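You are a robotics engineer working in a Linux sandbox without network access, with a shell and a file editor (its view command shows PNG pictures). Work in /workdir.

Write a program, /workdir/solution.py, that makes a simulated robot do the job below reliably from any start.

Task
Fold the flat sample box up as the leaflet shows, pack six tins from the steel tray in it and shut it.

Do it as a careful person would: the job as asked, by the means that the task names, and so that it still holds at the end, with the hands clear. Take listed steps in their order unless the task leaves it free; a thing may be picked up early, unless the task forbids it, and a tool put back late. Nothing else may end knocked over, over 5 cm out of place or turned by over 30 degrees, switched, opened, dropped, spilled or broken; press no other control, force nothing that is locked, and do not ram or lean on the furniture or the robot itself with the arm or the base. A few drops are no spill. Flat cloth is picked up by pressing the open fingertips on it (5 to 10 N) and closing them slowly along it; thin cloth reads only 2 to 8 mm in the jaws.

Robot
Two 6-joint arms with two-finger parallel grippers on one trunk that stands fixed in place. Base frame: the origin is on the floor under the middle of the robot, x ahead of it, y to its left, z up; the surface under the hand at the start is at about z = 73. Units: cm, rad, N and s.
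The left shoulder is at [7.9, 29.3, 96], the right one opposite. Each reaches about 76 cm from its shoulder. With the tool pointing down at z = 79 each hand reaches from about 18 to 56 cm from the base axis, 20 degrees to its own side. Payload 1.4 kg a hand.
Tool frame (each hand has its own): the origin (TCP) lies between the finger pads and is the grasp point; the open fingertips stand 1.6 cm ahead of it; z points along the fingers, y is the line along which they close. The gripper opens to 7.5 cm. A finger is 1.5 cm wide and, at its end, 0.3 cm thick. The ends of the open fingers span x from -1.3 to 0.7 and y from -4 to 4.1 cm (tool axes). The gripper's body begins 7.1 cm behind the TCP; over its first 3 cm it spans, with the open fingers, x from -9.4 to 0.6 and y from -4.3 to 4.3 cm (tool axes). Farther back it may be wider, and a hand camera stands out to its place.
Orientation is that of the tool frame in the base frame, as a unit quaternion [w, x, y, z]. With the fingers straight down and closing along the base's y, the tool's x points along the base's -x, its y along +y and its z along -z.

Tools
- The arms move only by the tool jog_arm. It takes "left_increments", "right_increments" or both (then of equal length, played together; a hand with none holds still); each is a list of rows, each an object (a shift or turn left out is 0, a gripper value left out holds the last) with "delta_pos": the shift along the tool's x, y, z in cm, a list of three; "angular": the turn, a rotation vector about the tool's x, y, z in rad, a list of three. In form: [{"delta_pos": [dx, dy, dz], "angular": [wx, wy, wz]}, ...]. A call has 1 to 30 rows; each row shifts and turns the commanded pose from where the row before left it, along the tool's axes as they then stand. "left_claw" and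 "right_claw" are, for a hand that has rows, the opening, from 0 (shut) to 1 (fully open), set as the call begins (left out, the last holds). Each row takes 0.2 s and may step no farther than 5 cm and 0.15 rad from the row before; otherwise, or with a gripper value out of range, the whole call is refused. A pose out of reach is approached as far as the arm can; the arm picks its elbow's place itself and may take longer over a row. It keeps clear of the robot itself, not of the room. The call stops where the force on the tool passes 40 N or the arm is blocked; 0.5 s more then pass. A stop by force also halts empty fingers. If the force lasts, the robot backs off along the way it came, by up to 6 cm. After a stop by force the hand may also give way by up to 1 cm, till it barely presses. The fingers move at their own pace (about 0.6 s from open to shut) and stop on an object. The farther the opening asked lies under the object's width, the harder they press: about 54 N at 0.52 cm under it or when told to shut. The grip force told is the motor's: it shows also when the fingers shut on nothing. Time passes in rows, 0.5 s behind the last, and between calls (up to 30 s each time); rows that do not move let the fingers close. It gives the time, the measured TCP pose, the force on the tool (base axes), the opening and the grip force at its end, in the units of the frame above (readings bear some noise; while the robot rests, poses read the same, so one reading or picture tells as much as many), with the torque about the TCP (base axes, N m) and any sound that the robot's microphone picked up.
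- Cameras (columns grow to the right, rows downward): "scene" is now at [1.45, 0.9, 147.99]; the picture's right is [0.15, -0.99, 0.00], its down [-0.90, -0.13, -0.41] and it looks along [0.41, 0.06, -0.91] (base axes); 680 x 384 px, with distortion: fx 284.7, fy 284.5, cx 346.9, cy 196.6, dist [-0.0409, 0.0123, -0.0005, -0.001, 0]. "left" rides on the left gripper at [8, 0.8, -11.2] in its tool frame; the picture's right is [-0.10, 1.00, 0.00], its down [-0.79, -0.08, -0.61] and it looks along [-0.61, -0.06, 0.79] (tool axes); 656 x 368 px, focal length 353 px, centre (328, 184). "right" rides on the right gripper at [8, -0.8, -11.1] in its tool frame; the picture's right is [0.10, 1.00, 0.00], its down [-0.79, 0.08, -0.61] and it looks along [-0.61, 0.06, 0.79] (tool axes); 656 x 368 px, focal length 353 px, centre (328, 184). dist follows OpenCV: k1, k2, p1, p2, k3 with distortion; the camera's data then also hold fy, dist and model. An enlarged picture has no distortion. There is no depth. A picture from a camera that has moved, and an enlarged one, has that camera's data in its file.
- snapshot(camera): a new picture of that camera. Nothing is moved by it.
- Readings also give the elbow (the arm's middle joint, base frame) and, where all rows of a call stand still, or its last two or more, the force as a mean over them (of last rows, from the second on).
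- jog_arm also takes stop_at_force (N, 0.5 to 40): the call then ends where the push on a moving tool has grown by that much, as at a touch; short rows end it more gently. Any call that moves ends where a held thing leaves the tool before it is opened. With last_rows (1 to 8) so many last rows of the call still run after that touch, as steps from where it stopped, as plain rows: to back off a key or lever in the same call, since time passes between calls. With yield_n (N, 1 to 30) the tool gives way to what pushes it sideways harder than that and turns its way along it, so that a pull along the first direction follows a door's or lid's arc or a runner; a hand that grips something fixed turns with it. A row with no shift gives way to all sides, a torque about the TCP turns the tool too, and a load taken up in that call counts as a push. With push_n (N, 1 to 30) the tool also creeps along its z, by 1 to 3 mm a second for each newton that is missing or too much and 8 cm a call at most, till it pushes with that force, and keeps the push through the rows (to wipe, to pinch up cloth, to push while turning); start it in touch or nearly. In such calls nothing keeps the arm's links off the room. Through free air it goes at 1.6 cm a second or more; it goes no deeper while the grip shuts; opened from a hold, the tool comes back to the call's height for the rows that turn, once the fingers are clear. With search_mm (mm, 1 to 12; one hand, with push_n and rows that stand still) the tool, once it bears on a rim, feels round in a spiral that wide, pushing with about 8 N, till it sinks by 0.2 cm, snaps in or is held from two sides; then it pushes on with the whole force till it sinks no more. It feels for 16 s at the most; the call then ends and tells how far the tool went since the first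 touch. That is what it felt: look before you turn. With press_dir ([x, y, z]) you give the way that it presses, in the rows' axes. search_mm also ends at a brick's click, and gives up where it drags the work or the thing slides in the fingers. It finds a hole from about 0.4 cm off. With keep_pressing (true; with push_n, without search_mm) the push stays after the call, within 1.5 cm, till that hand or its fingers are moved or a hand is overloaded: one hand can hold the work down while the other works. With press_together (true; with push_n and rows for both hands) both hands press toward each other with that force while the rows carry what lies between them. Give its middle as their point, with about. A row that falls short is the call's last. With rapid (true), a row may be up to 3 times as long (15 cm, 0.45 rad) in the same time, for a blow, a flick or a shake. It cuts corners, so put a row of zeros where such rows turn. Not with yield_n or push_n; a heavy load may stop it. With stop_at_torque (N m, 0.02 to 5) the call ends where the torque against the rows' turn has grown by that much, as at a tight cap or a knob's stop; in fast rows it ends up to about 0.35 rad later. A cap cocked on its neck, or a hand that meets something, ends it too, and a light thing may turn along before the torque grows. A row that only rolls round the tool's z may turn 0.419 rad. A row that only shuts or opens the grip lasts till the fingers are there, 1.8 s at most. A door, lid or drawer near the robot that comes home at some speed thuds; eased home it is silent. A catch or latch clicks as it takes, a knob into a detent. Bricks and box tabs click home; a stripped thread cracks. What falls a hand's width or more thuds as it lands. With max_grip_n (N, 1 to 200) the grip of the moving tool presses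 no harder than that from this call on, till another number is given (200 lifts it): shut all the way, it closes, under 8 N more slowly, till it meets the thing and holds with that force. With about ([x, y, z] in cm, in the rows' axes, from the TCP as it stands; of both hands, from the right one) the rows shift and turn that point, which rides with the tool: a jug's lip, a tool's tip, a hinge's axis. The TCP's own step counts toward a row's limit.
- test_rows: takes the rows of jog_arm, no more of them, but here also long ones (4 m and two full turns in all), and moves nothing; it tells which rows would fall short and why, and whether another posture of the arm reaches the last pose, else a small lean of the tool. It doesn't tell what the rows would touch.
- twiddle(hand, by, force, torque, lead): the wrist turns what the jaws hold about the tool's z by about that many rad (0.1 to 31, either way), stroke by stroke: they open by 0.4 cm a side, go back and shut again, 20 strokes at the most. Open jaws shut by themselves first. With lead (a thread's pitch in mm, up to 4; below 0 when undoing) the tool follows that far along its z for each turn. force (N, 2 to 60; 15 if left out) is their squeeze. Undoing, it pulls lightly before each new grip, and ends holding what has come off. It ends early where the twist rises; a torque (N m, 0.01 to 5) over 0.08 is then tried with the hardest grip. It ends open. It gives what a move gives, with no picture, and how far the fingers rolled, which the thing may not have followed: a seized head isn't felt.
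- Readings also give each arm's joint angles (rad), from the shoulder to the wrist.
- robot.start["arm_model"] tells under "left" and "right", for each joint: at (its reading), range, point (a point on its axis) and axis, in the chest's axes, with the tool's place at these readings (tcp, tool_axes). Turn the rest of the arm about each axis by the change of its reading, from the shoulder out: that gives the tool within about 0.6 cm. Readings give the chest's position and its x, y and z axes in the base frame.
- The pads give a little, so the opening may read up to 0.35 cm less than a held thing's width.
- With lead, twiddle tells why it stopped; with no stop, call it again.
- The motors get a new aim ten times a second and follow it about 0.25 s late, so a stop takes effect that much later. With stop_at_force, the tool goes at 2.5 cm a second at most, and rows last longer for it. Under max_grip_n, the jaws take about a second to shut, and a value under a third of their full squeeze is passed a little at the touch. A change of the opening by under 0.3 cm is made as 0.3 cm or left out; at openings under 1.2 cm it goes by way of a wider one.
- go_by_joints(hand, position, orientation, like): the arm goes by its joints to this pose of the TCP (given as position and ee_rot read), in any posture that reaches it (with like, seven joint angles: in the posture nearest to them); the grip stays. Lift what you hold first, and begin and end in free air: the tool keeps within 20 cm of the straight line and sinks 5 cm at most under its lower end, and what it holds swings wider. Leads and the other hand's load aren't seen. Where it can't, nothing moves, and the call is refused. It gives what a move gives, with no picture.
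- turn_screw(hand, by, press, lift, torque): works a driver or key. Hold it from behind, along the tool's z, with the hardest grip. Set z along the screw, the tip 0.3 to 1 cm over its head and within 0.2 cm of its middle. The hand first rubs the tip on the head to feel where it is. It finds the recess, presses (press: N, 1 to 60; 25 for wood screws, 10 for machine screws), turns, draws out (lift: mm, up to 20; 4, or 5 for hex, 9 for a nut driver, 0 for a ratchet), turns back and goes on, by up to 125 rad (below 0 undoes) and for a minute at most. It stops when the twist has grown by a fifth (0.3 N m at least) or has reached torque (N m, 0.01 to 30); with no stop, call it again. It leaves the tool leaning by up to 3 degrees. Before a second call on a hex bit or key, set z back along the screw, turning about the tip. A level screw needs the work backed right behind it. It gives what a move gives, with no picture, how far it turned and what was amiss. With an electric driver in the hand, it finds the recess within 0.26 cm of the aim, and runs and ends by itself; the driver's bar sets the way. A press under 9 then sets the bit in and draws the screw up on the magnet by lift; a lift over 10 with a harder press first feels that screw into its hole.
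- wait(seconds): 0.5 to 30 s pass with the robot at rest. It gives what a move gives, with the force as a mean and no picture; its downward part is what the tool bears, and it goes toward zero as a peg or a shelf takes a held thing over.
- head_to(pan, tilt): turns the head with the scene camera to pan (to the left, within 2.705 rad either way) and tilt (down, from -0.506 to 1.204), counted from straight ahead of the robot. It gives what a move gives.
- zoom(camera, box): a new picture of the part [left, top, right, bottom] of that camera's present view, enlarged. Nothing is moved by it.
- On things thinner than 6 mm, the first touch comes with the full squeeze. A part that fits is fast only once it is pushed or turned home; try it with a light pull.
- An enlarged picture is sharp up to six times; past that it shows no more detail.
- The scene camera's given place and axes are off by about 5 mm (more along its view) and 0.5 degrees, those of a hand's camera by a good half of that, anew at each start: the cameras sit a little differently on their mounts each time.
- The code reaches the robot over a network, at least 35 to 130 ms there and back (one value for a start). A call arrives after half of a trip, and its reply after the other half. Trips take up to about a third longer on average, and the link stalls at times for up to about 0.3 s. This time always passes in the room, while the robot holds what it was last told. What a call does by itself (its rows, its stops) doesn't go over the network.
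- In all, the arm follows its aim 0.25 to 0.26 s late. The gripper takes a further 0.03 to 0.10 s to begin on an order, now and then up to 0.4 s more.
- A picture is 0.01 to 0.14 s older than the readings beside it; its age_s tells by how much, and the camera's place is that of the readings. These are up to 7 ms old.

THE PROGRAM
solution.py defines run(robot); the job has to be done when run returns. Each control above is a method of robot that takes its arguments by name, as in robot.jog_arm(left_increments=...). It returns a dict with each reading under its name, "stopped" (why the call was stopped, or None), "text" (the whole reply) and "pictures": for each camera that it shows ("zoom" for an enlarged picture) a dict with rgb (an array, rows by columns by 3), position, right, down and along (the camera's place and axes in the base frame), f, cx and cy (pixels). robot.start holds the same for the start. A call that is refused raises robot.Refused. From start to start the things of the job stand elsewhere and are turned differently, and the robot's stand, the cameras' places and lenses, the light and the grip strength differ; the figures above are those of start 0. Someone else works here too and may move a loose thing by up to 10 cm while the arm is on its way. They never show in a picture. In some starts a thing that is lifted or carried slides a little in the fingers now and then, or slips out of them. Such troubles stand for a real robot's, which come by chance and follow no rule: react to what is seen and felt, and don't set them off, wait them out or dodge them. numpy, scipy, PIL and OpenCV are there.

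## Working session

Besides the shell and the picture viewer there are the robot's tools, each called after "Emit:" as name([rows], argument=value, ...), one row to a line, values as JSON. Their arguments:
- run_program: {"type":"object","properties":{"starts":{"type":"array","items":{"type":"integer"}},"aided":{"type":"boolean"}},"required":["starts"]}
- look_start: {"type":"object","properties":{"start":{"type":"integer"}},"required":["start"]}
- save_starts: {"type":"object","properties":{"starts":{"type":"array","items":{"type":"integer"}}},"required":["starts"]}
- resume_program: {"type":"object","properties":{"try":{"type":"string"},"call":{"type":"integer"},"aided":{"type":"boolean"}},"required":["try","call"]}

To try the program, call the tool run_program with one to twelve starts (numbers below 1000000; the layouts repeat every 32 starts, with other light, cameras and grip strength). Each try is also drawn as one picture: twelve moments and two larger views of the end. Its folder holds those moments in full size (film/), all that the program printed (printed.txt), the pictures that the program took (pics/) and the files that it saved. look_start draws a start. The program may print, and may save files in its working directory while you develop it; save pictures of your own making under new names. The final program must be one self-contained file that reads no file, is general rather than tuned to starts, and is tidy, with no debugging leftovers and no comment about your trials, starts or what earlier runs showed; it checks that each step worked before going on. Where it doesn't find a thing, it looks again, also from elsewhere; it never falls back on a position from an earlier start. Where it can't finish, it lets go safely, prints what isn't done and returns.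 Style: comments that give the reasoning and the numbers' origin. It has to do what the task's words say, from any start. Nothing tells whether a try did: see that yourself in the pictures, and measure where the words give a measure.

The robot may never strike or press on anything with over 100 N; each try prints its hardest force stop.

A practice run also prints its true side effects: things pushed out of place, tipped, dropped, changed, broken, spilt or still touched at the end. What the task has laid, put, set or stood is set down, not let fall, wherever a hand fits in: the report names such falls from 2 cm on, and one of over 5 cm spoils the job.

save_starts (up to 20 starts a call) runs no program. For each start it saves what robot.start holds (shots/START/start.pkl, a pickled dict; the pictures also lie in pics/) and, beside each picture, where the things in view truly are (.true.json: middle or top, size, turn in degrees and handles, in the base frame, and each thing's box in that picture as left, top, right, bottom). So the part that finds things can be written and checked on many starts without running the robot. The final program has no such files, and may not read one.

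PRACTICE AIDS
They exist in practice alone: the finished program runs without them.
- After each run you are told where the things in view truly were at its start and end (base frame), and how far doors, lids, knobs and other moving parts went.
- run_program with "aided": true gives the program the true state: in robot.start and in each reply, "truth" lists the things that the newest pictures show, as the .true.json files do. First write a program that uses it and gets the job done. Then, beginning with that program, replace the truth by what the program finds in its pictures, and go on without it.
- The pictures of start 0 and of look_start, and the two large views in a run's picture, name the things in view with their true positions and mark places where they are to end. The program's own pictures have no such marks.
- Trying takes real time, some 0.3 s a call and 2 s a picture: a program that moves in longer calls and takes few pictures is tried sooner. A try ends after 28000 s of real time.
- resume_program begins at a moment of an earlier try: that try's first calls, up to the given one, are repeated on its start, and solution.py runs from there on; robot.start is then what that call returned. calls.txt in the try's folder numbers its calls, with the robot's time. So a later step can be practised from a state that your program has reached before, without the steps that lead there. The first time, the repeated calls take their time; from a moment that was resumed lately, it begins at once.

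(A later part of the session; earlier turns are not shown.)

```bash
cd /workdir; sed -n 254,316p dev/src/h_skills.py; cat dev/src/f_rig.py
```

```text
            stages = [Stage(0, push.stages[0].frames, other=sweep[:still]), *push.stages[still - 1:0:-2]]
            stages += [Stage(0, push.stages[k].frames, other=sweep[k - 1:k + 1]) for k in range(still, len(sweep))]
            found = self.plan_hold(box, OTHER[push.hand], points, stages, touched, moves)
            if found and (best is None or found[0] + push.merit > best[0]):
                best = found[0] + push.merit, (push, found[1])

    def gripping(self, box, name, way, points, shapes, opening, touched=()):
        """A hand comes from a direction (of the flat net), takes a panel by its faces and leads it through shapes.

        Points gives the grip's place for each of the hand's two ways round. The
        first shape is the present one, the last but one is passed on the way
        back, and in the last the jaws let go. Gives the best plan for each hand.
        """
        options = [(flip, skew) for flip in (1, -1) for skew in (0, 12, -12, 24, -24)]
        grips = np.array([frame(axes(-way, flip * np.cross(Z, way)) @ rot(Y * rad(skew)), [*points[flip], CARD / 2])
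                          for flip, skew in options])
        frames = [self.folded(box, **shape) for shape in shapes[:1] + shapes + shapes[-1:]]
        poses = np.stack([at[name] @ grips for at in frames], 1)
        poses[:, :2, :3, :3] = poses[:, 2:3, :3, :3]
        for k in (0, -1):
            poses[:, k, :3, 3] += 4.2 * frames[k][name][:3, :3] @ way
        stages = [Stage(width, at, (name, NET[name].parent, *touched))
                  for width, at in zip([opening] * 2 + [CARD] * (len(shapes) - 2) + [2.0] * 2, frames)]
        cost = np.array([abs(skew) / 30 + opening / 7 for _, skew in options])
        return [self.best_push(box, hand, poses, stages, [Z] * len(stages), cost) for hand in HANDS]

    def turn(self, plan):
        hand = plan.hand
        self.travel(hand, self.world.box() @ plan.poses[0], plan.stages[0].opening)
        self.check(hand)
        poses = self.world.box() @ plan.poses
        self.move(hand, poses[:2], speed=7)
        self.move(hand, [between(poses[1], poses[2], share) for share in (0.25, 0.5, 0.75, 1, 1)], opening=0, grip=30)
        self.peek(hand, 30)
        self.move(hand, poses[3:-3], speed=8)
        self.peek(hand, 32)
        self.move(hand, poses[-3:-1], speed=10)
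        self.set_jaws(hand, plan.stages[-1].opening, rows=2)
        self.move(hand, poses[-1], speed=10)

    def plan_ear(self, box, name, top):
        """One hand takes an ear from above and turns it about its crease, while the other holds the card.

        A folded side is soft: a mere push on an ear leans it in by 14 degrees, and the
        ear's corner then jams on the card below. The grip keeps the side as it stands.
        To spare the wrist's roll, the open jaws may come down turned ahead of the ear.
        """
        angles, side = self.world.angles(), NET[name].parent
        signs, after = np.sign(NET[name].outline[0]), rest_after(top) - 8
        # With the fingers' slanted edges toward the crease, the grip lies farther out on the ear.
        points = {flip: signs * (13.5, EAR_V + 3.6 + 0.9 * flip * signs.prod()) for flip in (1, -1)}
        plans = []
        for lead in (0, 18, 36):
            shapes = [{}] + [{side: min(angles[side], 84), name: angle} for angle in np.linspace(angles[name] + lead, top, 7)]
            shapes += [{side: 86, name: (top + after) / 2}, {side: 86, name: after}]
            plans += self.gripping(box, name, signs[0] * X, points, shapes, 2.6 + lead / 18)
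        return self.with_holder(box, plans, points_on("inner", "front", "lid", "back", "floor"))

    def plan_flatten(self, box, name):
        """Shut fingers push a back ear round till it lies on its side, which the locked front wall now holds.

        The rising back wall meets an ear's lower edge, and below 85 degrees it


# ---------------------------------------------------------------- moving and looking
class Trouble(Exception):
    """A step did not go as it should."""


def shifted(pose, by):
    return frame(pose[:3, :3], pose[:3, 3] + by)


def between(a, b, share):
    turn = rot(share * rotvec(a[:3, :3].T @ b[:3, :3]))
    return frame(a[:3, :3] @ turn, a[:3, 3] + share * (b[:3, 3] - a[:3, 3]))


def gap_between(a, b):
    """Distance and angle between two poses."""
    return np.linalg.norm(b[:3, 3] - a[:3, 3]), np.linalg.norm(rotvec(a[:3, :3].T @ b[:3, :3]))


def read_pose(reply, hand):
    return frame(Rotation.from_quat(np.roll(reply[hand + "_ee_rot"], -1)).as_matrix(), reply[hand + "_position"])


STIFFNESS = np.array([300.0, 380.0, 290.0, 13.0, 11.0, 12.0])  # N m per rad
GIVE = 0.01  # cm per N that pads and gears give, unseen by the readings
TIN_GRIP = np.array([-0.25, 0, 0.9])  # where a tin's axis crosses the pads
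OTHER = {"left": "right", "right": "left"}
# Where the hands wait: high, and out of the head camera's way.
PARKED = {"left": frame(axes(-Z, [-1, -0.3, 0]), [30, 38, 99]), "right": frame(axes(-Z, -X), [32, -46, 99])}


class Rig:
    """The robot's calls in terms of true poses, and the world model kept up with them."""

    def __init__(self, robot):
        self.robot, self.world = robot, World()
        self.last = robot.start
        self.world.note_readings(self.last)
        self.aim = {hand: read_pose(self.last, hand) for hand in HANDS}  # as commanded
        self.room = Room(0, {})
        self.held = {}  # the true poses of hands that hold the box
        self.carrying = set()  # the hands that have a tin

    def call(self, name, **arguments):
        reply = getattr(self.robot, name)(**arguments)
        if "left_position" in reply:
            self.last = reply
            self.world.note_readings(reply)
        return reply

    def command(self, hand, pose, push=None, at=None):
        """What to command for the tool to be at this pose while it pushes with a force at a point."""
        if push is None:
            return self.world.reading_for(hand, pose)
        reading = self.world.reading_for(hand, shifted(pose, GIVE * push))
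        q = arm_angles(hand, reading)[0]
        unloaded, points, joint_axes = arm_chain(hand, q)
        at = apply(pose, TIP * Z) if at is None else at
        torque = np.sum(joint_axes * np.cross(at - points, push), 1) / 100
        return arm_chain(hand, q + torque / STIFFNESS)[0] @ inverse(unloaded) @ reading

    def play(self, paths, speed, **options):
        """Run through commanded poses, both hands in step, at about speed cm/s."""
        paths = {hand: [self.aim[hand], *path] for hand, path in paths.items()}
        legs = max(map(len, paths.values())) - 1
        rows = {hand: [path[0]] for hand, path in paths.items()}
        for leg in range(legs):
            ends = {hand: (path[min(leg, len(path) - 1)], path[min(leg + 1, len(path) - 1)]) for hand, path in paths.items()}
            shift, turn = np.max([gap_between(*pair) for pair in ends.values()], 0)
            count = int(max(1, np.ceil(max(shift, 8 * turn) / (0.2 * speed)), np.ceil(max(shift / 4.5, turn / 0.14))))
            for hand, pair in ends.items():
                rows[hand] += [between(*pair, (k + 1) / count) for k in range(count)]
        total = max(map(len, rows.values())) - 1
        for first in range(0, total, 30):
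            steps = {hand + "_increments": [{"delta_pos": d[:3, 3].tolist(), "angular": rotvec(d[:3, :3]).tolist()}
                                            for d in (inverse(a) @ b for a, b in zip(poses[first:first + 30], poses[first + 1:]))]
                     for hand, poses in rows.items()}
            reply = self.call("jog_arm", **steps, **options)
            cut_short = reply["stopped"] or "out of reach" in reply["text"]
            for hand in rows:
                self.aim[hand] = read_pose(reply, hand) if cut_short else rows[hand][min(first + 30, total)]
            if cut_short:
                raise Trouble(reply["stopped"] or "a pose was out of reach")
        return reply

    def move(self, hand, poses, speed=10, opening=None, grip=None, push=None):
        options = {} if opening is None else {hand + "_claw": float(np.clip(opening / OPEN, 0, 1))}
        if grip is not None:
            options["max_grip_n"] = grip
        return self.play({hand: [self.command(hand, pose, push) for pose in np.reshape(poses, (-1, 4, 4))]}, speed, **options)

    def set_jaws(self, hand, opening, grip=None, rows=3):
        options = {hand + "_claw": float(np.clip(opening / OPEN, 0, 1)), **({} if grip is None else {"max_grip_n": grip})}
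        return self.play({hand: [self.aim[hand]] * rows}, 10, **options)

    def force(self, hand):
        return np.array(self.last[hand + "_wrist_force"])

    def bear_down(self, hand, pose, at, force, split=None):
        """Press on something level, by feel. Gives the pose at which the tool just bears.

        With split (a level direction and a distance), both open fingertips are
        to bear: the hand is rocked till the load lies that far from between them.
        """
        _, points, joint_axes = arm_chain(hand, arm_angles(hand, pose)[0])
        levers = np.cross(joint_axes, at - points)
        stiffness = np.linalg.inv(levers.T @ (levers / STIFFNESS[:, None]) / 100 + GIVE * np.eye(3))[2, 2]
        # The tips must stick before the joints are commanded to take a load, or they would stray.
        for sink in 3 / stiffness + np.arange(8) * max(0.2, 5 / stiffness):
            self.move(hand, shifted(pose, -sink * Z), speed=3)
            if self.force(hand)[2] > 6:
                break
        else:
            raise Trouble("nothing to press on")
        sink, rock, step = sink - (self.force(hand)[2] - 1) / stiffness, 0.0, 0.0
        axis, most = np.cross(split[0], Z) if split else X, 1.0
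        for _ in range(6):
            seated = shifted(turn_about(at, rock * axis) @ pose, -sink * Z)
            self.play({hand: [self.command(hand, seated, -force * Z, at)]}, 4)
            felt = self.force(hand)[2] - 1
            off = 100 * (self.last[hand + "_moment"] @ axis) / max(felt, 8) - split[1] if split else 0.0
            # Once both tips bear, a degree moves the load from one to the other, so the steps halve.
            most /= 2 if off * step < 0 else 1
            # Beyond the table's edge the second tip never bears; 2.4 degrees put it well below the card.
            step = 0.0 if -2 < off < 0.8 else np.clip(rock + rad(most) * np.sign(off), -0.07, 0.042) - rock
            if abs(felt - force) < 4 and abs(step) < 0.003:
                break
            sink += np.clip((force - felt) / stiffness, -0.4, 0.4) - 0.25 * OPEN * min(step, 0)
            rock += step
        return seated

    def steer(self, targets, speed=7, push=None, **options):
        """A step to true poses under a load that changes slowly, as that of a yielding crease does.

        Each joint is commanded as far beyond its goal as it last trailed its command.
        """
        paths = {}
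        for hand, pose in targets.items():
            trail = arm_angles(hand, self.aim[hand])[0] - arm_angles(hand, read_pose(self.last, hand))[0]
            reading = self.command(hand, pose, (push or {}).get(hand))
            q = arm_angles(hand, reading)[0]
            paths[hand] = [arm_chain(hand, q + trail)[0] @ inverse(arm_chain(hand, q)[0]) @ reading]
        return self.play(paths, speed, **options)

    def here(self, hand):
        """The true pose at which the tool is meant to rest."""
        return self.world.pose_for(hand, self.aim[hand])

    def balls(self, hand):
        return arm_balls(hand, self.world.tool(hand), self.world.true_joints(hand), self.world.opening[hand])

    def route(self, hand, goal, opening):
        """A clear way through free air: straight in the joints, if need be from and to higher up."""
        start = self.here(hand)
        stage = Stage(max(opening, self.world.opening[hand]), self.world.frames(), other=self.balls(OTHER[hand]))

        def raised(pose, height):
            """Higher up, and drawn in toward the shoulder as far as the reach demands."""
            inward = unit((arm_base(hand) - pose[:3, 3]) * [1, 1, 0])
            options = (shifted(pose, height * (Z + share * inward)) for share in (0, 0.3, 0.7, -0.4))
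            return next((p for p in options if arm_angles(hand, p)[1] > 0.06), pose)

        ways = [[]] + [[raised(start, a), raised(goal, b)] for a, b in ((0, 6), (6, 0), (6, 6), (12, 6), (6, 12), (12, 12), (20, 20))]
        ways += [[raised(start, a), PARKED[hand], raised(goal, a)] for a in (6, 14)]
        # An end that is a little tight must not rule out every way.
        ends = self.room.spare(hand, np.array([[start], [goal]]), [stage])
        for way in ways:
            q = arm_angles(hand, np.array([start, *way, goal]))[0]
            steps = [a + t * (b - a) for a, b in zip(q, q[1:]) for t in np.linspace(0, 1, 2 + int(np.abs(b - a).max() / 0.07))[1:]]
            poses = np.array([arm_chain(hand, step)[0] for step in steps[:-1]] + [goal])
            if self.room.spare(hand, poses[:, None], [stage]).min() >= min(0.3, ends.min() - 0.15):
                return poses
        return None

    def travel(self, hand, goal, opening=None):
        opening = self.world.opening[hand] if opening is None else opening
        poses = self.route(hand, goal, opening)
        if poses is None and gap_between(self.here(OTHER[hand]), PARKED[OTHER[hand]])[0] > 3 and OTHER[hand] not in self.held:
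            self.travel(OTHER[hand], PARKED[OTHER[hand]])
            poses = self.route(hand, goal, opening)
        if poses is None:
            raise Trouble(f"no clear way for the {hand} hand")
        self.move(hand, [*poses[:-1][1::2], poses[-1]], speed=22, opening=opening)
        # In free air the tool follows within 0.5 cm; more means that a stop has changed the robot's command.
        shift, turn = gap_between(self.aim[hand], read_pose(self.last, hand))
        if shift > 0.7 or turn > 0.03:
            self.aim[hand] = read_pose(self.last, hand)
            self.move(hand, goal)

    def snap(self, camera):
        return self.masked(camera, self.call("snapshot", camera=camera)["pictures"][camera])

    def masked(self, camera, picture):
        """A view in which the tins in the box and in the hand hide the card."""
        view = self.world.view(camera, picture)
        view.bare = view.hidden.copy()
        tins = [apply(self.world.box(), middle) for middle in self.room.packed]
        for middle in tins + [apply(self.world.tool(hand), TIN_GRIP) for hand in self.carrying]:
            view.hide(Drum(middle).corners(), self.world.camera(view), grow=4)
        return view
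```

```bash
cd /workdir; cat dev/src/e_world.py dev/src/e_zroom.py dev/src/e_yfind.py
```

```text
# ---------------------------------------------------------------- what is where
TABLE_Z = 73.0
HANDS = ("left", "right")


def blocks(**sizes):
    ends = np.cumsum(list(sizes.values()))
    return {name: np.arange(end - size, end) for (name, size), end in zip(sizes.items(), ends)}


# The state, in cm and degrees. A joint truly stands at its reading plus a fixed
# offset plus a small play that changes as it moves; a mount is a camera's error.
SLOT = blocks(box=6, creases=len(CREASES), scene_mount=6, left_offset=6, left_play=6, left_mount=6,
              right_offset=6, right_play=6, right_mount=6)
SLOT.update({name: SLOT["creases"][[k]] for k, name in enumerate(CREASES)})
PLAY = np.array([0.12, 0.12, 0.15, 0.3, 0.3, 0.2])
# The hand cameras' places in their tool frames; the pictures' own are noisy.
LENS = {hand: frame(Rotation.from_matrix(np.array([[0.098 * s, -0.787, -0.609], [0.995, 0.078 * s, 0.059 * s],
                                                   [0, -0.612, 0.791]])).as_matrix(), [8.0, -0.79 * s, -11.2])
        for hand, s in SIGN.items()}


def carried_by(crease):
    """For each panel: does it turn with this crease?"""
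    def hangs(name):
        return name is not None and (name == crease or hangs(NET[name].parent))
    return np.array([hangs(name) for name in NET])


CARRIED = {name: carried_by(name) for name in CREASES}


def twists(pose_of, x, slots):
    """How a pose moves (shift at the origin, turn) per unit of each of these state values."""
    back, result = inverse(pose_of(x)), []
    for k in slots:
        nudged = x.copy()
        nudged[k] += 1e-4
        d = (pose_of(nudged) @ back) / 1e-4
        result.append([*d[:3, 3], d[2, 1], d[0, 2], d[1, 0]])
    return np.array(result).T


class World:
    """A Kalman filter over the box, its creases, and the errors of arms and cameras."""

    def __init__(self):
        spread = np.zeros(SLOT["right_mount"][-1] + 1)
        spread[SLOT["box"]] = 1
        spread[SLOT["creases"]] = 0.3
        spread[SLOT["scene_mount"]] = [0.5, 0.5, 0.8, 0.5, 0.5, 0.5]
        for hand in HANDS:
            spread[SLOT[hand + "_offset"]] = [1.0, 1.3, 1.5, 3.0, 2.0, 2.0]
            spread[SLOT[hand + "_play"]] = PLAY
            spread[SLOT[hand + "_mount"]] = [0.2, 0.2, 0.25, 0.3, 0.3, 0.3]
        self.x, self.cov = np.zeros(len(spread)), np.diag(spread ** 2)
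        self.joints, self.opening = {}, {}

    def assume(self, name, value, spread):
        """Forget what was known of a part of the state, and take this instead."""
        slots = SLOT[name]
        self.cov[slots, :] = self.cov[:, slots] = 0
        self.cov[slots, slots] = np.square(spread)
        self.x[slots] = value

    def doubt(self, name, spread):
        self.cov[SLOT[name], SLOT[name]] += np.square(spread)

    def spread(self, name):
        return np.sqrt(self.cov[SLOT[name], SLOT[name]])

    def put_box(self, pose, shift=0.5, turn=2.0, loose=False):
        """The box is about at this pose: flat on the table, or loose in height and tilt."""
        yaw = np.arctan2(pose[1, 0], pose[0, 0])
        tilt = deg(rotvec(rot(-Z * yaw) @ pose[:3, :3]))[:2] if loose else (0, 0)
        self.assume("box", [*pose[:2, 3], pose[2, 3] - TABLE_Z if loose else 0, *tilt, deg(yaw)],
                    [shift, shift, shift if loose else 0.03, *[turn if loose else 0.1] * 2, turn])

    def note_readings(self, reply):
        for hand in HANDS:
            q = np.delete(reply[hand + "_joint angles"], 2)
            # The play is new after about half a radian of travel.
            keep = np.exp(-np.abs(q - self.joints.get(hand, q)) / 0.5)
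            slots = SLOT[hand + "_play"]
            self.x[slots] *= keep
            self.cov[slots, :] *= keep[:, None]
            self.cov[:, slots] *= keep
            self.cov[slots, slots] += PLAY ** 2 * (1 - keep ** 2)
            self.joints[hand], self.opening[hand] = q, reply[hand + "_grip_width"]

    def box(self, x=None):
        b = (self.x if x is None else x)[SLOT["box"]]
        return frame(rot(Z * rad(b[5])) @ rot(rad([b[3], b[4], 0])), b[:3] + TABLE_Z * Z)

    def angles(self, x=None):
        return dict(zip(CREASES, (self.x if x is None else x)[SLOT["creases"]]))

    def frames(self, x=None):
        return panel_frames(self.angles(x), self.box(x))

    def joint_error(self, hand, q, x):
        return rad(x[SLOT[hand + "_offset"]] + x[SLOT[hand + "_play"]] + sag(hand, q))

    def true_joints(self, hand, x=None):
        return self.joints[hand] + self.joint_error(hand, self.joints[hand], self.x if x is None else x)

    def tool(self, hand, x=None):
        """Where the tool truly is."""
        return arm_chain(hand, self.true_joints(hand, x))[0]

    def reading_for(self, hand, pose):
        """The pose to command for the tool to be truly at this one."""
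        q = arm_angles(hand, pose)[0]
        return arm_chain(hand, q - self.joint_error(hand, q, self.x))[0] @ inverse(arm_chain(hand, q)[0]) @ pose

    def pose_for(self, hand, reading):
        q = arm_angles(hand, reading)[0]
        return arm_chain(hand, q + self.joint_error(hand, q, self.x))[0] @ inverse(arm_chain(hand, q)[0]) @ reading

    def camera(self, view, x=None):
        x = self.x if x is None else x
        mount = x[SLOT[view.camera + "_mount"]]
        if view.camera == "scene":
            return frame(rot(rad(mount[3:])) @ view.pose[:3, :3], view.pose[:3, 3] + mount[:3])
        return self.tool(view.camera, x) @ LENS[view.camera] @ frame(rot(rad(mount[3:])), mount[:3])

    def view(self, camera, picture):
        """A picture taken at the last readings, with the arms masked out."""
        view = View(camera, picture)
        pose = self.camera(view)
        for hand in HANDS:
            pieces = arm_pieces(hand, self.true_joints(hand), self.opening[hand])
            for piece in pieces[:5] if hand == camera else pieces:
                view.hide(piece, pose, grow=12 if hand == camera else 3)
        return view

    def edge_slopes(self, view, x, index, normal):
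        """Pixels of these edge points, and how they move along their normals with the state."""
        frames, pose = self.frames(x), self.camera(view, x)
        points = place_cuts(frames, index)[0]
        pixels = view.project(points, pose)
        pull = np.column_stack([np.sum((view.project(points + 0.01 * e, pose) - pixels) * normal, 1) / 0.01 for e in (X, Y, Z)])
        wrench = np.hstack([pull, np.cross(points, pull)])
        slope = np.zeros((len(index), len(x)))
        slope[:, SLOT["box"]] = wrench @ twists(self.box, x, SLOT["box"])
        for name in CREASES:
            axis = rad(frames[name][:3, :3] @ NET[name].axis)
            twist = np.r_[np.cross(apply(frames[name], NET[name].pivot), axis), axis]
            slope[:, SLOT[name][0]] = (wrench @ twist) * CARRIED[name][CUT_PANEL[index]]
        slots = np.concatenate([SLOT[key] for key in SLOT if key.startswith(view.camera + "_")])
        slope[:, slots] = -wrench @ twists(lambda at: self.camera(view, at), x, slots)
        return pixels, slope

    def fit(self, views, start=None, rounds=9):
        """Move the state till the model's cut edges lie on those seen (iterated Kalman update).

        Each edge is looked for only as far off as the state's doubt allows, and
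        counts the less the farther it lies from what the others say. Gives the
        new state, its covariance, and the edge points expected and found.
        """
        x = (self.x if start is None else start).copy()
        prior = np.linalg.inv(self.cov)
        cov = self.cov
        for turn in range(rounds):
            rows = []
            for view in views:
                index, _, normal = visible_cuts(view, self.camera(view, x), self.frames(x))
                pixels, slope = self.edge_slopes(view, x, index, normal)
                doubt = np.sqrt(np.einsum("ij,jk,ik->i", slope, cov, slope))
                reach = np.clip(2.5 * doubt + 2.5, 3, 45)
                rows.append((index, find_edges(view, pixels, normal, reach), slope, reach))
            index, offset, slope, reach = (np.concatenate(column) for column in zip(*rows))
            expected, ok = index, ~np.isnan(offset)
            index, offset, slope, reach = index[ok], offset[ok], slope[ok], reach[ok]
            step = np.zeros(len(x))
            for scale in (0.6, 0.4, 0.3, 0.25, 0.25):
                # Neighbouring points share their errors, hence a noise of over a pixel.
                trust = 1 / (1 + ((slope @ step - offset) / (scale * reach)) ** 2) ** 2 / (0.6 * reach) ** 2
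                weight = prior + slope.T @ (slope * trust[:, None])
                step = np.linalg.solve(weight, prior @ (self.x - x) + slope.T @ (trust * offset))
            x += step
            cov = np.linalg.inv(weight) + self.cov * 0.25 ** (turn + 1) * (turn < rounds - 3)
        return x, cov, expected, index[np.abs(slope @ step - offset) < 1.5]

    def update(self, views, start=None, share=0.6):
        """Take in what the views show, if enough of the expected edges are there."""
        x, cov, expected, found = self.fit(views, start)
        good = len(found) >= max(12, share * len(expected))
        if good:
            self.x, self.cov = x, (cov + cov.T) / 2
        self.expected, self.found = expected, found
        return good


def top_view(view, pose, height, corner, size, pitch):
    """The pixels of a level grid: rows along x, columns along y."""
    grid = np.mgrid[:size[0], :size[1]].transpose(1, 2, 0) * pitch + corner
    pixels = view.project(np.dstack([grid, np.full(size, height)]), pose)
    return pixels, view.shows(pixels)


def find_blank(view, pose):
    """The flat blank's pose by its green shape, at any turn, and the share of it that shows."""
    pitch, corner, half = 0.5, np.array([-25.0, -100.0]), 70
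    pixels, shown = top_view(view, pose, TABLE_Z + CARD, corner, (280, 400), pitch)
    green = view.sample(view.excess, pixels) / view.sample(view.level, pixels) > GREEN
    evidence = (np.where(green, 1, -1) * shown).astype(np.float32)
    grid = np.mgrid[-half:half + 1, -half:half + 1].transpose(1, 2, 0) * pitch
    outside = np.min([panel.outside(grid) for panel in NET.values()], 0)
    shape = np.where(outside < 0, 1, np.where(outside < 2, -1, 0)).astype(np.float32)
    best = (-np.inf,)
    for yaw in range(-180, 180, 4):
        turned = cv2.warpAffine(shape, cv2.getRotationMatrix2D((half, half), yaw, 1), shape.shape)
        score = cv2.matchTemplate(evidence, turned, cv2.TM_CCORR)
        cell = np.unravel_index(score.argmax(), score.shape)
        best = max(best, (score[cell] / np.abs(shape).sum(), yaw, cell))
    score, yaw, cell = best
    return frame(rot(Z * rad(yaw)), [*(corner + (np.array(cell) + half) * pitch), TABLE_Z]), score


# ---------------------------------------------------------------- keeping clear
def finger_section(z):
    """A finger's slanted edge (x) and its thickness at this z."""
    zs, slanted, _, thick = np.array(FINGER[::-1]).T
    return np.interp(z, zs, slanted), np.interp(z, zs, thick)


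def build_balls():
    """Balls that cover the hand: x, y, z, radius, room to keep, and which jaw carries them (or 0)."""
    balls = []
    for z in (1.45, 0.9, 0.3, -0.4, -1.2, -2.1, -3.1, -4.3, -5.6):
        slanted, thick = finger_section(z)
        radius = thick / 2
        for x in np.linspace(slanted + radius, 0.7 - radius, 2 + int((0.7 - slanted) / max(1.0, thick))):
            balls += [(x, side * radius, z, radius, 0.25 + 0.05 * (1.6 - z), side) for side in (1, -1)]
    balls += [(x, y, -8.3, 1.9, 0.8, 0) for x in (-7.6, -5.3, -3.1, -0.9) for y in (-3, 0, 3)]
    balls += [(-4.4, 0, -12.5, 3.4, 1.2, 0), (-4.4, 0, -16.6, 4.3, 1.5, 0), (8.1, 0, -12.4, 3.5, 1.2, 0),
              (1, 0, -13.5, 1.7, 1.2, 0), (4, 0, -13.5, 1.7, 1.2, 0)]
    return np.array(balls)


HAND_BALLS = build_balls()
LINK_RADII = np.array([6, 6, 6, 6.5, 5.5, 5, 5, 5, 5])
RADII = np.r_[HAND_BALLS[:, 3], LINK_RADII]
KEEP = np.r_[HAND_BALLS[:, 4], np.full(len(LINK_RADII), 1.5)]
ON_FINGER = np.r_[HAND_BALLS[:, 5] != 0, np.zeros(len(LINK_RADII), bool)]
AT_TIP = np.r_[HAND_BALLS[:, 2] > 0, np.zeros(len(LINK_RADII), bool)]
ON_HAND = np.arange(len(RADII)) < len(HAND_BALLS)
# The robot stops its arms well short of each other and of its body; test_rows tells by how much.
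APART = RADII + np.r_[np.where(HAND_BALLS[:-5, 5] != 0, 1.25, 1.5), 1.25, 3.5, 1, 1, 1, np.full(len(LINK_RADII), 2.1)]
BULKY = (RADII > 0.7) | (np.r_[HAND_BALLS[:, 2], LINK_RADII * 0] > 1)
ROBOT_BODY = [Slab([(-20, -52), (16.5, -52), (16.5, 52), (-20, 52)], 82.5, 91),  # the plate that carries the arms
              Slab([(-8, -8), (8, -8), (8, 8), (-8, 8)], 0, 160)]  # the trunk and the head's mast


def arm_balls(hand, poses, q, opening):
    """The centres of the balls that cover hand and arm, for any number of poses."""
    local = HAND_BALLS[:, :3] + np.outer(HAND_BALLS[:, 5], Y) * opening / 2
    on_hand = np.einsum("...ij,nj->...ni", poses[..., :3, :3], local) + poses[..., None, :3, 3]
    out = np.stack([np.cos(q[..., 0]), SIGN[hand] * np.sin(q[..., 0]), 0 * q[..., 0]], -1)
    shoulder = arm_base(hand) + SHOULDER_OUT * out + SHOULDER_Z * Z
    lean, slope = q[..., 1:2], q[..., 1:2] + q[..., 2:3] - FOREARM_BEND
    elbow = shoulder + UPPER_ARM * (np.sin(lean) * out + np.cos(lean) * Z)
    wrist = elbow + FOREARM * (np.sin(slope) * out + np.cos(slope) * Z)
    links = [shoulder + t * (elbow - shoulder) for t in (0.25, 0.5, 0.75, 1)] + [elbow + t * (wrist - elbow) for t in np.linspace(0.2, 1, 5)]
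    return np.concatenate([on_hand, np.stack(links, -2)], -2)


class Stage:
    """One moment of a move: the jaws' opening, the panels' places, what the fingers may touch, and the other arm's balls."""

    def __init__(self, opening, frames, touched=(), other=None):
        self.opening, self.frames, self.touched, self.other = opening, frames, touched, other


class Room:
    """The table's front edge and the things that stand about."""

    def __init__(self, edge, things):
        self.edge, self.things = edge, things
        self.loose = []  # the middles of the tins outside the box
        self.packed = []  # and of those in it, in its frame
        self.table = Slab([(edge, -150), (200, -150), (200, 150), (edge, 150)], 0, TABLE_Z)

    def put_tray(self, middle, yaw):
        """The tray measures 24 by 16 cm, and its rim is 1.2 cm high."""
        def slab(x, y, height):
            return Slab(apply(frame(rot(Z * yaw), [*middle[:2], 0]), box_corners(x, y, (0,))[[0, 1, 3, 2]])[:, :2], TABLE_Z, TABLE_Z + height)

        self.things["tray"] = slab((-12, 12), (-8, 8), TRAY_FLOOR)
        for s in (1, -1):
            self.things["tray's end", s] = slab((11.6 * s, 12 * s), (-8, 8), 1.2)
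            self.things["tray's side", s] = slab((-12, 12), (7.6 * s, 8 * s), 1.2)

    def obstacles(self):
        return [*self.things.values(), *map(Drum, self.loose)]

    def has_room_for(self, frames, gap):
        """Would the box lie safely on the table like this, and clear of the other things?"""
        outline = place_cuts(frames, np.arange(0, len(CUT_PANEL), 4))[0]
        floor = apply(frames["floor"], [[0, 0, 0], [0, -6, 0]])  # the lid draws the weight 6 cm back
        return floor[0, 0] > self.edge + 6 + gap and floor[1, 0] > self.edge + 3 + gap and \
            all(slab.distance(outline).min() > gap for slab in self.obstacles())

    def places(self, best):
        """Poses for the box on the table, beginning with the best (x, y, yaw)."""
        grid = np.mgrid[36:51:2, -31:0:2, -15:36:10].reshape(3, -1).T
        away = np.abs((grid - best) / [2, 2, 8]).sum(1)
        return [frame(rot(Z * rad(yaw)), [x, y, TABLE_Z]) for x, y, yaw in grid[np.argsort(away)]]

    def spare(self, hand, poses, stages):
        """For each candidate's poses (one per stage): the least room to spare, in cm.

        A twentieth of a radian to a joint's limit counts as a centimetre.
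        """
        q, room = arm_angles(hand, poses)
        steady = np.abs(np.diff(q, axis=1)).max((1, 2), initial=0) < 2.5
        spare = np.where(steady, 20 * room.min(1) - 1, -9.0)
        for k, stage in enumerate(stages):
            live = np.flatnonzero(spare > 0)
            balls = arm_balls(hand, poses[live, k], q[live, k], stage.opening)
            gaps = np.where(ON_FINGER & ("table" in stage.touched), 9, self.table.distance(balls))
            for slab in self.obstacles():
                gaps = np.minimum(gaps, slab.distance(balls))
            for middle in self.packed:
                gap = Drum(apply(stage.frames["floor"], middle)).distance(balls)
                gaps = np.minimum(gaps, np.where(AT_TIP & ("tin" in stage.touched), 9, gap))
            for slab in ROBOT_BODY:
                gaps = np.minimum(gaps, np.where(ON_HAND, slab.distance(balls), 99))
            for name, panel in NET.items():
                gap = panel.distance(apply(inverse(stage.frames[name]), balls))
                gaps = np.minimum(gaps, np.where(ON_FINGER & (name in stage.touched), 9, gap))
            spare[live] = np.minimum(spare[live], (gaps - RADII - KEEP).min(1))
            if stage.other is not None and len(live):
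                theirs = stage.other.reshape(-1, len(RADII), 3)[:, BULKY]
                apart = cdist(balls[:, BULKY].reshape(-1, 3), theirs.reshape(-1, 3)) - np.tile(APART[BULKY], len(theirs))
                spare[live] = np.minimum(spare[live], (apart.min(1).reshape(len(live), -1) - APART[BULKY]).min(1))
        return spare


def leanings(tilts, bearings=12, rolls=12):
    """Tool orientations: each tilt from straight down, toward every bearing, at every roll."""
    down = np.diag([-1.0, 1, -1])
    return np.array([rot(rad(tilt) * np.array([np.cos(b), np.sin(b), 0])) @ rot(Z * roll) @ down
                     for tilt in tilts for b in np.linspace(0, 2 * np.pi, bearings if tilt else 1, endpoint=False)
                     for roll in np.linspace(0, 2 * np.pi, rolls, endpoint=False)])


def slant(turns):
    return np.arccos(-turns[..., 2, 2].clip(-1, 1))


def frames_of(turns, places):
    poses = np.zeros(np.broadcast_shapes(turns.shape[:-2], np.shape(places)[:-1]) + (4, 4))
    poses[..., :3, :3], poses[..., :3, 3], poses[..., 3, 3] = turns, places, 1
    return poses


def finger_edges(opening, sides=(1, -1)):
    """Points along the four long edges of the fingers, in the tool frame."""
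    z = np.arange(1.6, -6.2, -0.25)
    slanted, thick = finger_section(z)
    return np.vstack([np.column_stack([x, side * (opening / 2 + y), z])
                      for side in sides for x in (slanted, 0 * z + 0.7) for y in (0 * z, thick)])


def touching(turns, place, name, point, face, opening=0.0, sides=(1, -1)):
    """Tool poses with the fingertips at a point of a panel, drawn back till they just touch it.

    Place is the panel's frame, and face is 1 for its upper face and -1 for its underside.
    Also gives how far up the finger the touch may come, if angles are off by 5 degrees.
    """
    tip = np.array([0, np.mean(sides) * (opening / 2 + 0.14), TIP])
    local = finger_edges(opening, sides) - tip
    edges = local @ np.swapaxes(place[:3, :3].T @ turns, 1, 2) + [*point, 0]
    depths = np.where(NET[name].outside(edges) < 0, -face * edges[..., 2], -9)
    up = -local[(depths - 0.09 * local[:, 2]).argmax(1), 2]
    seat = np.array([*point, CARD * (face > 0)]) + np.outer(face * np.maximum(depths.max(1), 0), Z)
    return frames_of(turns, apply(place, seat) - turns @ tip), up


# ---------------------------------------------------------------- the other things
TRAY_FLOOR = 0.4  # the tray's floor over the table


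def find_tins(view, pose, height, corner, size, pitch):
    """The middles of the tins whose lids lie at this height, best first, each with its score (0 to 1).

    A lid's cream label is 2.05 cm in radius. In blue it is brighter than
    its gold rim, the tray, the table and the card, and that all the way round.
    """
    pixels, _ = top_view(view, pose, height, corner, np.round(np.divide(size, pitch)).astype(int), pitch)
    shown = view.shows(pixels, view.bare).astype(np.float32)
    blue = np.log(cv2.GaussianBlur(view.sample(view.rgb[..., 2], pixels), (0, 0), 0.6) + 10)

    def at(image, radius, way):
        move = np.column_stack([np.eye(2), -radius * way[::-1] / pitch])
        return cv2.warpAffine(image, move, image.shape[::-1])

    plain = cv2.morphologyEx(blue, cv2.MORPH_CLOSE, np.ones((int(0.3 / pitch) * 2 + 1,) * 2))  # without the print
    falls = []
    for angle in np.linspace(0, 2 * np.pi, 24, endpoint=False):
        way = np.array([np.cos(angle), np.sin(angle)])
        inside = np.minimum(at(plain, 1.0, way), at(plain, 1.7, way))
        fall = inside - np.minimum(at(blue, 2.2, way), at(blue, 2.2 + 2 * pitch, way))
        seen = np.minimum(*(at(shown, radius, way) for radius in (1.5, 2.5))) > 0.5
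        falls.append(np.where(seen, np.clip(fall / 0.25, -1, 1), 0.4))
    score = cv2.GaussianBlur(np.sort(falls, 0)[:12].mean(0), (0, 0), 0.15 / pitch)
    found = []
    while score.max() > 0.5:
        cell = np.array(np.unravel_index(score.argmax(), score.shape))
        cells = np.argwhere(score > 0.9 * score.max())
        middle = cells[np.linalg.norm(cells - cell, axis=1) < 1 / pitch].mean(0)
        found.append((np.r_[corner + middle * pitch, height - TIN_HEIGHT / 2], score.max()))
        cv2.circle(score, cell[::-1].tolist(), int(4 / pitch), 0, -1)
    return found
```

```bash
cd /workdir; cat dev/lab.py dev/e10.py dev/e15.py dev/e17.py dev/e18.py dev/e19.py dev/mk.sh
```

```text
import pickle
np.set_printoptions(precision=2,suppress=True,linewidth=250)
SHORT={'right side':'near','left side':'far','right front ear':'near front ear','right back ear':'near back ear','left front ear':'far front ear','left back ear':'far back ear','front wall':'front','wall top':'rim','inner wall':'inner','back wall':'back','lid':'lid','lid flap':'flap','right lid wing':'near wing','left lid wing':'far wing'}
LOG=open('log.txt','w');REC=[];NC=[0]
def log(*a): print(NC[0],*a,file=LOG,flush=True)
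def ff(v,n=1): return ','.join('%.*f'%(n,x) for x in np.ravel(v))
def truth_of(r):
    tr=r.get('truth',[]);ang={SHORT.get(t['name'][16:],t['name']):t['now'] for t in tr if 'now' in t}
    t=[t for t in tr if t['name']=='flat sample box']
    return ang,(frame(rot([0,0,rad(t[0]['yaw']+180)]),[*t[0]['centre'][:2],73]) if t else None)
_call=Rig.call;_play=Rig.play
def call(s,name,**kw):
    r=_call(s,name,**kw);NC[0]+=1
    if 'truth' in r and 'pictures' in r and r['pictures']:
        s.tang,B=truth_of(r)
        if B is not None: s.tbox=B
    ex=[l for l in r['text'].split('\n') if l and not l.startswith(('left_','right_','chest','head','t:')) and 'allow a turn' not in l and 'so far' not in l]
    if ex and (name in('jog_arm','go_by_joints') or 'sound' in r['text'] or 'click' in r['text']): log('TEXT',ex)
    return r
def play(s,paths,speed,**kw):
    try: return _play(s,paths,speed,**kw)
    finally:
        REC.append(({h:s.aim[h] for h in HANDS},{k:v for k,v in s.last.items() if k not in('pictures','truth','text')}))
        for h in paths: show(s,h)
def show(s,h):
    r=s.last;B=s.world.box();T=inverse(B)@s.world.tool(h);R=B[:3,:3]
    log(h[0],'tip',ff(apply(T,TIP*Z)),'z',ff(T[:3,2],2),'e',ff((read_pose(r,h)[:3,3]-s.aim[h][:3,3])@R),'F',ff(np.array(r[h+'_wrist_force'])@R,0),'M',ff(np.array(r[h+'_moment'])@R,2),'w',r[h+'_grip_width'],round(r[h+'_gripper_force']))
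Rig.call=call;Rig.play=play
def yaw_of(B): return deg(np.arctan2(B[1,0],B[0,0]))
def tell(s,tag,good=None):
    w=s.world;a=w.angles();t=getattr(s,'tang',{})
    log('LOOK',tag,good,'' if good is None else '%d/%d'%(len(w.found),len(w.expected)),'box',ff(w.x[SLOT['box']]),'true',ff([*s.tbox[:2,3],yaw_of(s.tbox)]) if hasattr(s,'tbox') else '',{k:(round(float(a[k])),t.get(k)) for k in a if abs(a[k])>1.5 or abs(t.get(k,0))>1.5})
def cheat(s,spread=2):
    for k,v in s.tang.items():
        if k in CREASES and abs(v-s.world.angles()[k])>0.7: s.world.assume(k,v,spread)
def see(s,cam,tag='',shift=0,fit=True):
    v=s.snap(cam)
    if hasattr(s,'tang'): cheat(s)
    if shift: s.world.put_box(s.tbox if hasattr(s,'tbox') and gap_between(s.tbox,s.world.box())[0]>1 else s.world.box(),shift+.3,3*shift+1)
    tell(s,tag,s.world.update([v]) if fit else None);return v
def save(s):
    pickle.dump(REC,open('rec.pkl','wb'));pickle.dump(SNAP,open('snap.pkl','wb'))
SNAP={}
def mark(s,tag=''):
    SNAP[NC[0]]=dict(x=s.world.x.copy(),cov=s.world.cov.copy(),aim=dict(s.aim),held=dict(s.held),edge=s.room.edge,tbox=s.tbox,packed=np.array(s.room.packed));log('MARK',tag)
def resume(robot):
    s=Packer(robot);d=RESUME;s.world.x=np.array(d['x']);s.world.cov=np.array(d['cov']);s.aim={h:np.array(T) for h,T in d['aim'].items()};s.held={h:np.array(T) for h,T in (d['held'] or {}).items()};s.room=Room(d['edge'],THINGS);s.tbox=np.array(d['tbox']);NC[0]=d['n'];s.room.packed=list(np.array(d.get('packed',[])));s.room.put_tray([43,11.9],rad(-25));return s
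Hands.check=lambda s,h,d=0.3:see(s,h,'check',d)
PEEK=[lambda k:k==99,None]
def _peek(s,h,k):
    if PEEK[0](k):
        s.snap(PEEK[1] or h);log('PEEK',ff([*s.tbox[:2,3],yaw_of(s.tbox)]),{k:v for k,v in s.tang.items() if abs(v)>1.5})
Hands.peek=_peek
def begin(robot,edge):
    s=Packer(robot);s.room=Room(edge,THINGS);s.play({h:[s.command(h,PARKED[h])] for h in HANDS},20);s.call('head_to',pan=-0.2,tilt=1.1)
    v=s.snap('scene');pose,score=find_blank(v,s.world.camera(v));s.world.put_box(pose,0.7,3)
    tell(s,'start %.2f'%score,s.world.update([v]));return s
def calibrate(s,h):
    B=s.world.box();k=SIGN[h];n=0
    for p,z,x in (([0,-8*k,14],[0.1,0.3*(k-1),-1],-X),([0,-4*k,12],[0,0.3*k,-1],-Y),([2,-4*k,12],[0.4,0.3*(k-1),-1],Y),([0,12,12],[0.6,-0.6,-1],X),([-6,12,12],[0.2,-0.6,-1],-Y)):
        T=B@frame(axes(z,x),p)
        if arm_angles(h,T)[1]>0.05 and n<3: s.travel(h,T);see(s,h,'cal');n+=1
    log('offsets',ff(s.world.x[SLOT[h+'_offset']]))
def run(robot):
    S=[]
    try: main(robot,S)
    finally:
        if S: save(S[0])
def rect(c,yaw,a,b): return [np.array(c)+rot(Z*rad(yaw))[:2,:2]@[i*a,j*b] for i,j in((1,1),(-1,1),(-1,-1),(1,-1))]
THINGS={'leaflet':Slab(rect([68,-22],0,7,19),73,100)}
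def crease(s,name,L,goal,top,places):
    for i in range(7):
        rest=s.world.angles()[name]+(s.world.angles()['inner'] if name=='rim' else 0)
        if rest>=goal: break
        p=s.arrange(lambda box:s.plan_pinch(box,name,L,top,places))
        log('PLAN',name,p and (p.hand,p.along,p.flip,p.skew,round(p.back,1),ff(p.states,0)))
        clear(s,OTHER[p.hand]);s.pinch(p,L);see(s,p.hand,'free',0.5)
    mark(s,name)
def say(name,e,place): log('PLAN',name,e.hand,'%.1f'%e.merit,ff(e.poses[1][:3,2],2),ff(e.poses[1][:3,0],2),ff(e.poses[-1][:3,2],2),'hold',ff(place[:3,3]),ff(place[:3,2],2))
def clear(s,h):
    if gap_between(s.here(h),PARKED[h])[0]>3: s.travel(h,PARKED[h])
def ears(s,names,top=165):
  for name in names:
    for _ in range(3):
        if s.world.angles()[name]>70: break
        e,place=s.arrange(lambda box:s.plan_ear(box,name,top));h=e.hand;say(name,e,place)
        if OTHER[h] in s.held and gap_between(s.place,place)[0]>0.1: s.unhold(OTHER[h])
        if h in s.held: s.unhold(h)
        if OTHER[h] not in s.held: clear(s,h);s.hold(OTHER[h],place,18);s.place=place
        s.turn(e)
        see(s,h,'free',0.3)
  for h in list(s.held): s.unhold(h)
  mark(s,'ears')
def scoop(s):
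    e,place=s.arrange(s.plan_scoop);h=e.hand;say('scoop',e,place)
    clear(s,h);s.hold(OTHER[h],place,22)
    poses=s.push(e);s.move(h,[*poses[-2:],shifted(poses[-1],3*Z+s.world.box()[:3,1])]);see(s,h,'free',0.3);s.unhold(OTHER[h]);mark(s,'scooped')
def bend(s):
    e=s.arrange(lambda box:s.plan_bend(box,112));h=e.hand;say('bend',e,np.eye(4))
    clear(s,OTHER[h]);s.turn(e);see(s,h,'free',1.0);mark(s,'bent')
def roll(s):
    e,place=s.arrange(s.plan_roll);h=e.hand;say('roll',e,place)
    clear(s,h);s.hold(OTHER[h],place,22);mark(s,'held')
    poses=s.push(e);mark(s,'rolled');s.squeeze_front(h,*poses[-2:]);see(s,h,'free',0.5);mark(s,'locked')
def plan_seat(s,B):
    st=[Stage(0,s.folded(B))]
    o=[(f[0],h,f[1]) for h in HANDS for f in [s.plan_hold(B,h,np.array([[0,7.25,5.4]]),st,('rim','front','inner','near front ear','far front ear'))] if f]
    return max(o,key=lambda a:a[0])[1:]
def seat(s):
    h,T=plan_seat(s,s.world.box());log('PLAN seat',h,ff(T[:3,2],2),ff(T[:3,0],2))
    s.hold(h,T,10);P=s.held.pop(h);s.peek(h,1)
    for f in (18,26,33):
        s.play({h:[s.command(h,P,-f*Z)]*2},4);s.peek(h,1)
    s.move(h,[P,shifted(P,4*Z)],speed=8);see(s,h,'free',0.3)
def main(robot,S):
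    s=resume(robot);S.append(s);PEEK[0]=lambda k:True
    seat(s);mark(s,'seated');PEEK[0]=lambda k:k==99
    crease(s,'far wing',4.14,86,172,(-21.3,-19.5,-23))
    crease(s,'near wing',4.14,86,172,(-21.3,-19.5,-23))
    crease(s,'flap',4.2,88,172,(0,3,-3))
    clear(s,'left');clear(s,'right');see(s,'scene','free');mark(s,'end')
def flatten(s,names):
  for name in names:
    for _ in range(2):
        if s.world.angles()[name]>87: break
        e,place=s.arrange(lambda box:s.plan_flatten(box,name));h=e.hand;say(name,e,place)
        if h in s.held: s.unhold(h)
        if OTHER[h] in s.held and (gap_between(s.place,place)[0]>0.1): s.unhold(OTHER[h])
        if OTHER[h] not in s.held: s.hold(OTHER[h],place,14);s.place=place
        poses=s.push(e);s.move(h,[*poses[-3:],shifted(poses[-1],5*Z)],speed=8);see(s,h,'free',0.3)
  for h in list(s.held): s.unhold(h)
  mark(s,'flattened')
def lid(s):
    e,place=s.arrange(s.plan_lift);h=e.hand;say('lift',e,place)
    clear(s,h);s.hold(OTHER[h],place,20);s.turn(e);see(s,h,'free',0.3);mark(s,'lifted')
    assert s.world.angles()['back']+s.world.angles()['lid']>10
    e,place2=s.plan_close(s.world.box(),[(30,10),(50,10),(70,10),(88,12),(90,30),(90,45),(88,60),(83,76),(83,85),(88,92)],7);say('close',e,place2)
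    if gap_between(place,place2)[0]>0.1 or gap_between(place,place2)[1]>0.05: mark(s,'rehold');s.unhold(OTHER[h]);s.hold(OTHER[e.hand],place2,20)
    poses=s.push(e,7);mark(s,'pushed');h=e.hand
    P=s.bear_down(h,poses[-1],apply(poses[-1],TIP*Z),12);s.peek(h,1)
    s.move(h,[P,shifted(P,6*Z)],speed=6);see(s,h,'free',0.3)
def main(robot,S):
    s=resume(robot);S.append(s);PEEK[0]=lambda k:True;PEEK[1]='scene'
    retry(s,tins)
    lid(s)
    clear(s,'left');clear(s,'right');see(s,'scene','free');mark(s,'end')
def raise_back(s):
    e,place=s.plan_raise(s.world.box());h=e.hand;say('raise',e,place)
    poses=s.push(e);s.move(h,[*poses[-2:],shifted(poses[-1],-3*poses[-1][:3,2])]);see(s,'scene','free',0.3);s.unhold(OTHER[h]);mark(s,'raised')
def close(s):
    e,place=s.plan_close(s.world.box());h=e.hand;o=OTHER[h];say('close',e,place)
    s.hold(o,place,16);n=len(e.poses)
    poses=s.push(e,n-4);mark(s,'half')
    s.lead(e,[n-4-0]) if 0 else None
    held=s.held.pop(o);R=s.world.box()[:3,:3];base=s.world.box()@place
    s.move(o,[held,shifted(base,R@TUCK[0])],speed=7);s.peek(h,0)
    s.lead(e,[n-4,n-3]);s.snap(o);mark(s,'before tuck')
    s.move(o,shifted(base,R@TUCK[1]),speed=5);s.peek(h,0)
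    s.lead(e,[n-2]);s.snap(o)
    s.move(o,shifted(base,R@TUCK[3]),speed=7);s.peek(h,0)
    s.lead(e,[n-1]);mark(s,'down')
    P=s.bear_down(h,poses[-1],apply(poses[-1],TIP*Z),12);s.peek(h,1);mark(s,'pressed')
    s.move(h,[P,shifted(P,3*Z)],speed=4);s.peek(h,1);s.move(h,shifted(P,12*Z),speed=8);s.peek(h,1);s.snap(o)
def main(robot,S):
    s=resume(robot);S.append(s);PEEK[0]=lambda k:True;PEEK[1]='scene'
    s.world.assume('back',8.5,1)
    raise_back(s);close(s)
def main(robot,S):
    s=resume(robot);S.append(s);PEEK[0]=lambda k:True;PEEK[1]='scene';h='right'
    P=s.world.tool(h);R=s.world.box()[:3,:3]
    for i in range(5): s.call('wait',seconds=30)
    s.move(h,[P,shifted(P,3*Z)],speed=4);s.peek(h,1);s.move(h,shifted(P,6*Z-2*R[:,1]),speed=4);s.peek(h,1);s.move(h,shifted(P,14*Z-8*R[:,1]),speed=4);s.peek(h,1)
#!/bin/bash
# experiment build: dev/mk.sh pinch e9
cd /workdir; cat dev/src/*.py dev/lab.py $(for e in "$@"; do echo dev/$e.py; done) > solution.py; python3 -c "import ast;ast.parse(open('solution.py').read())"
```

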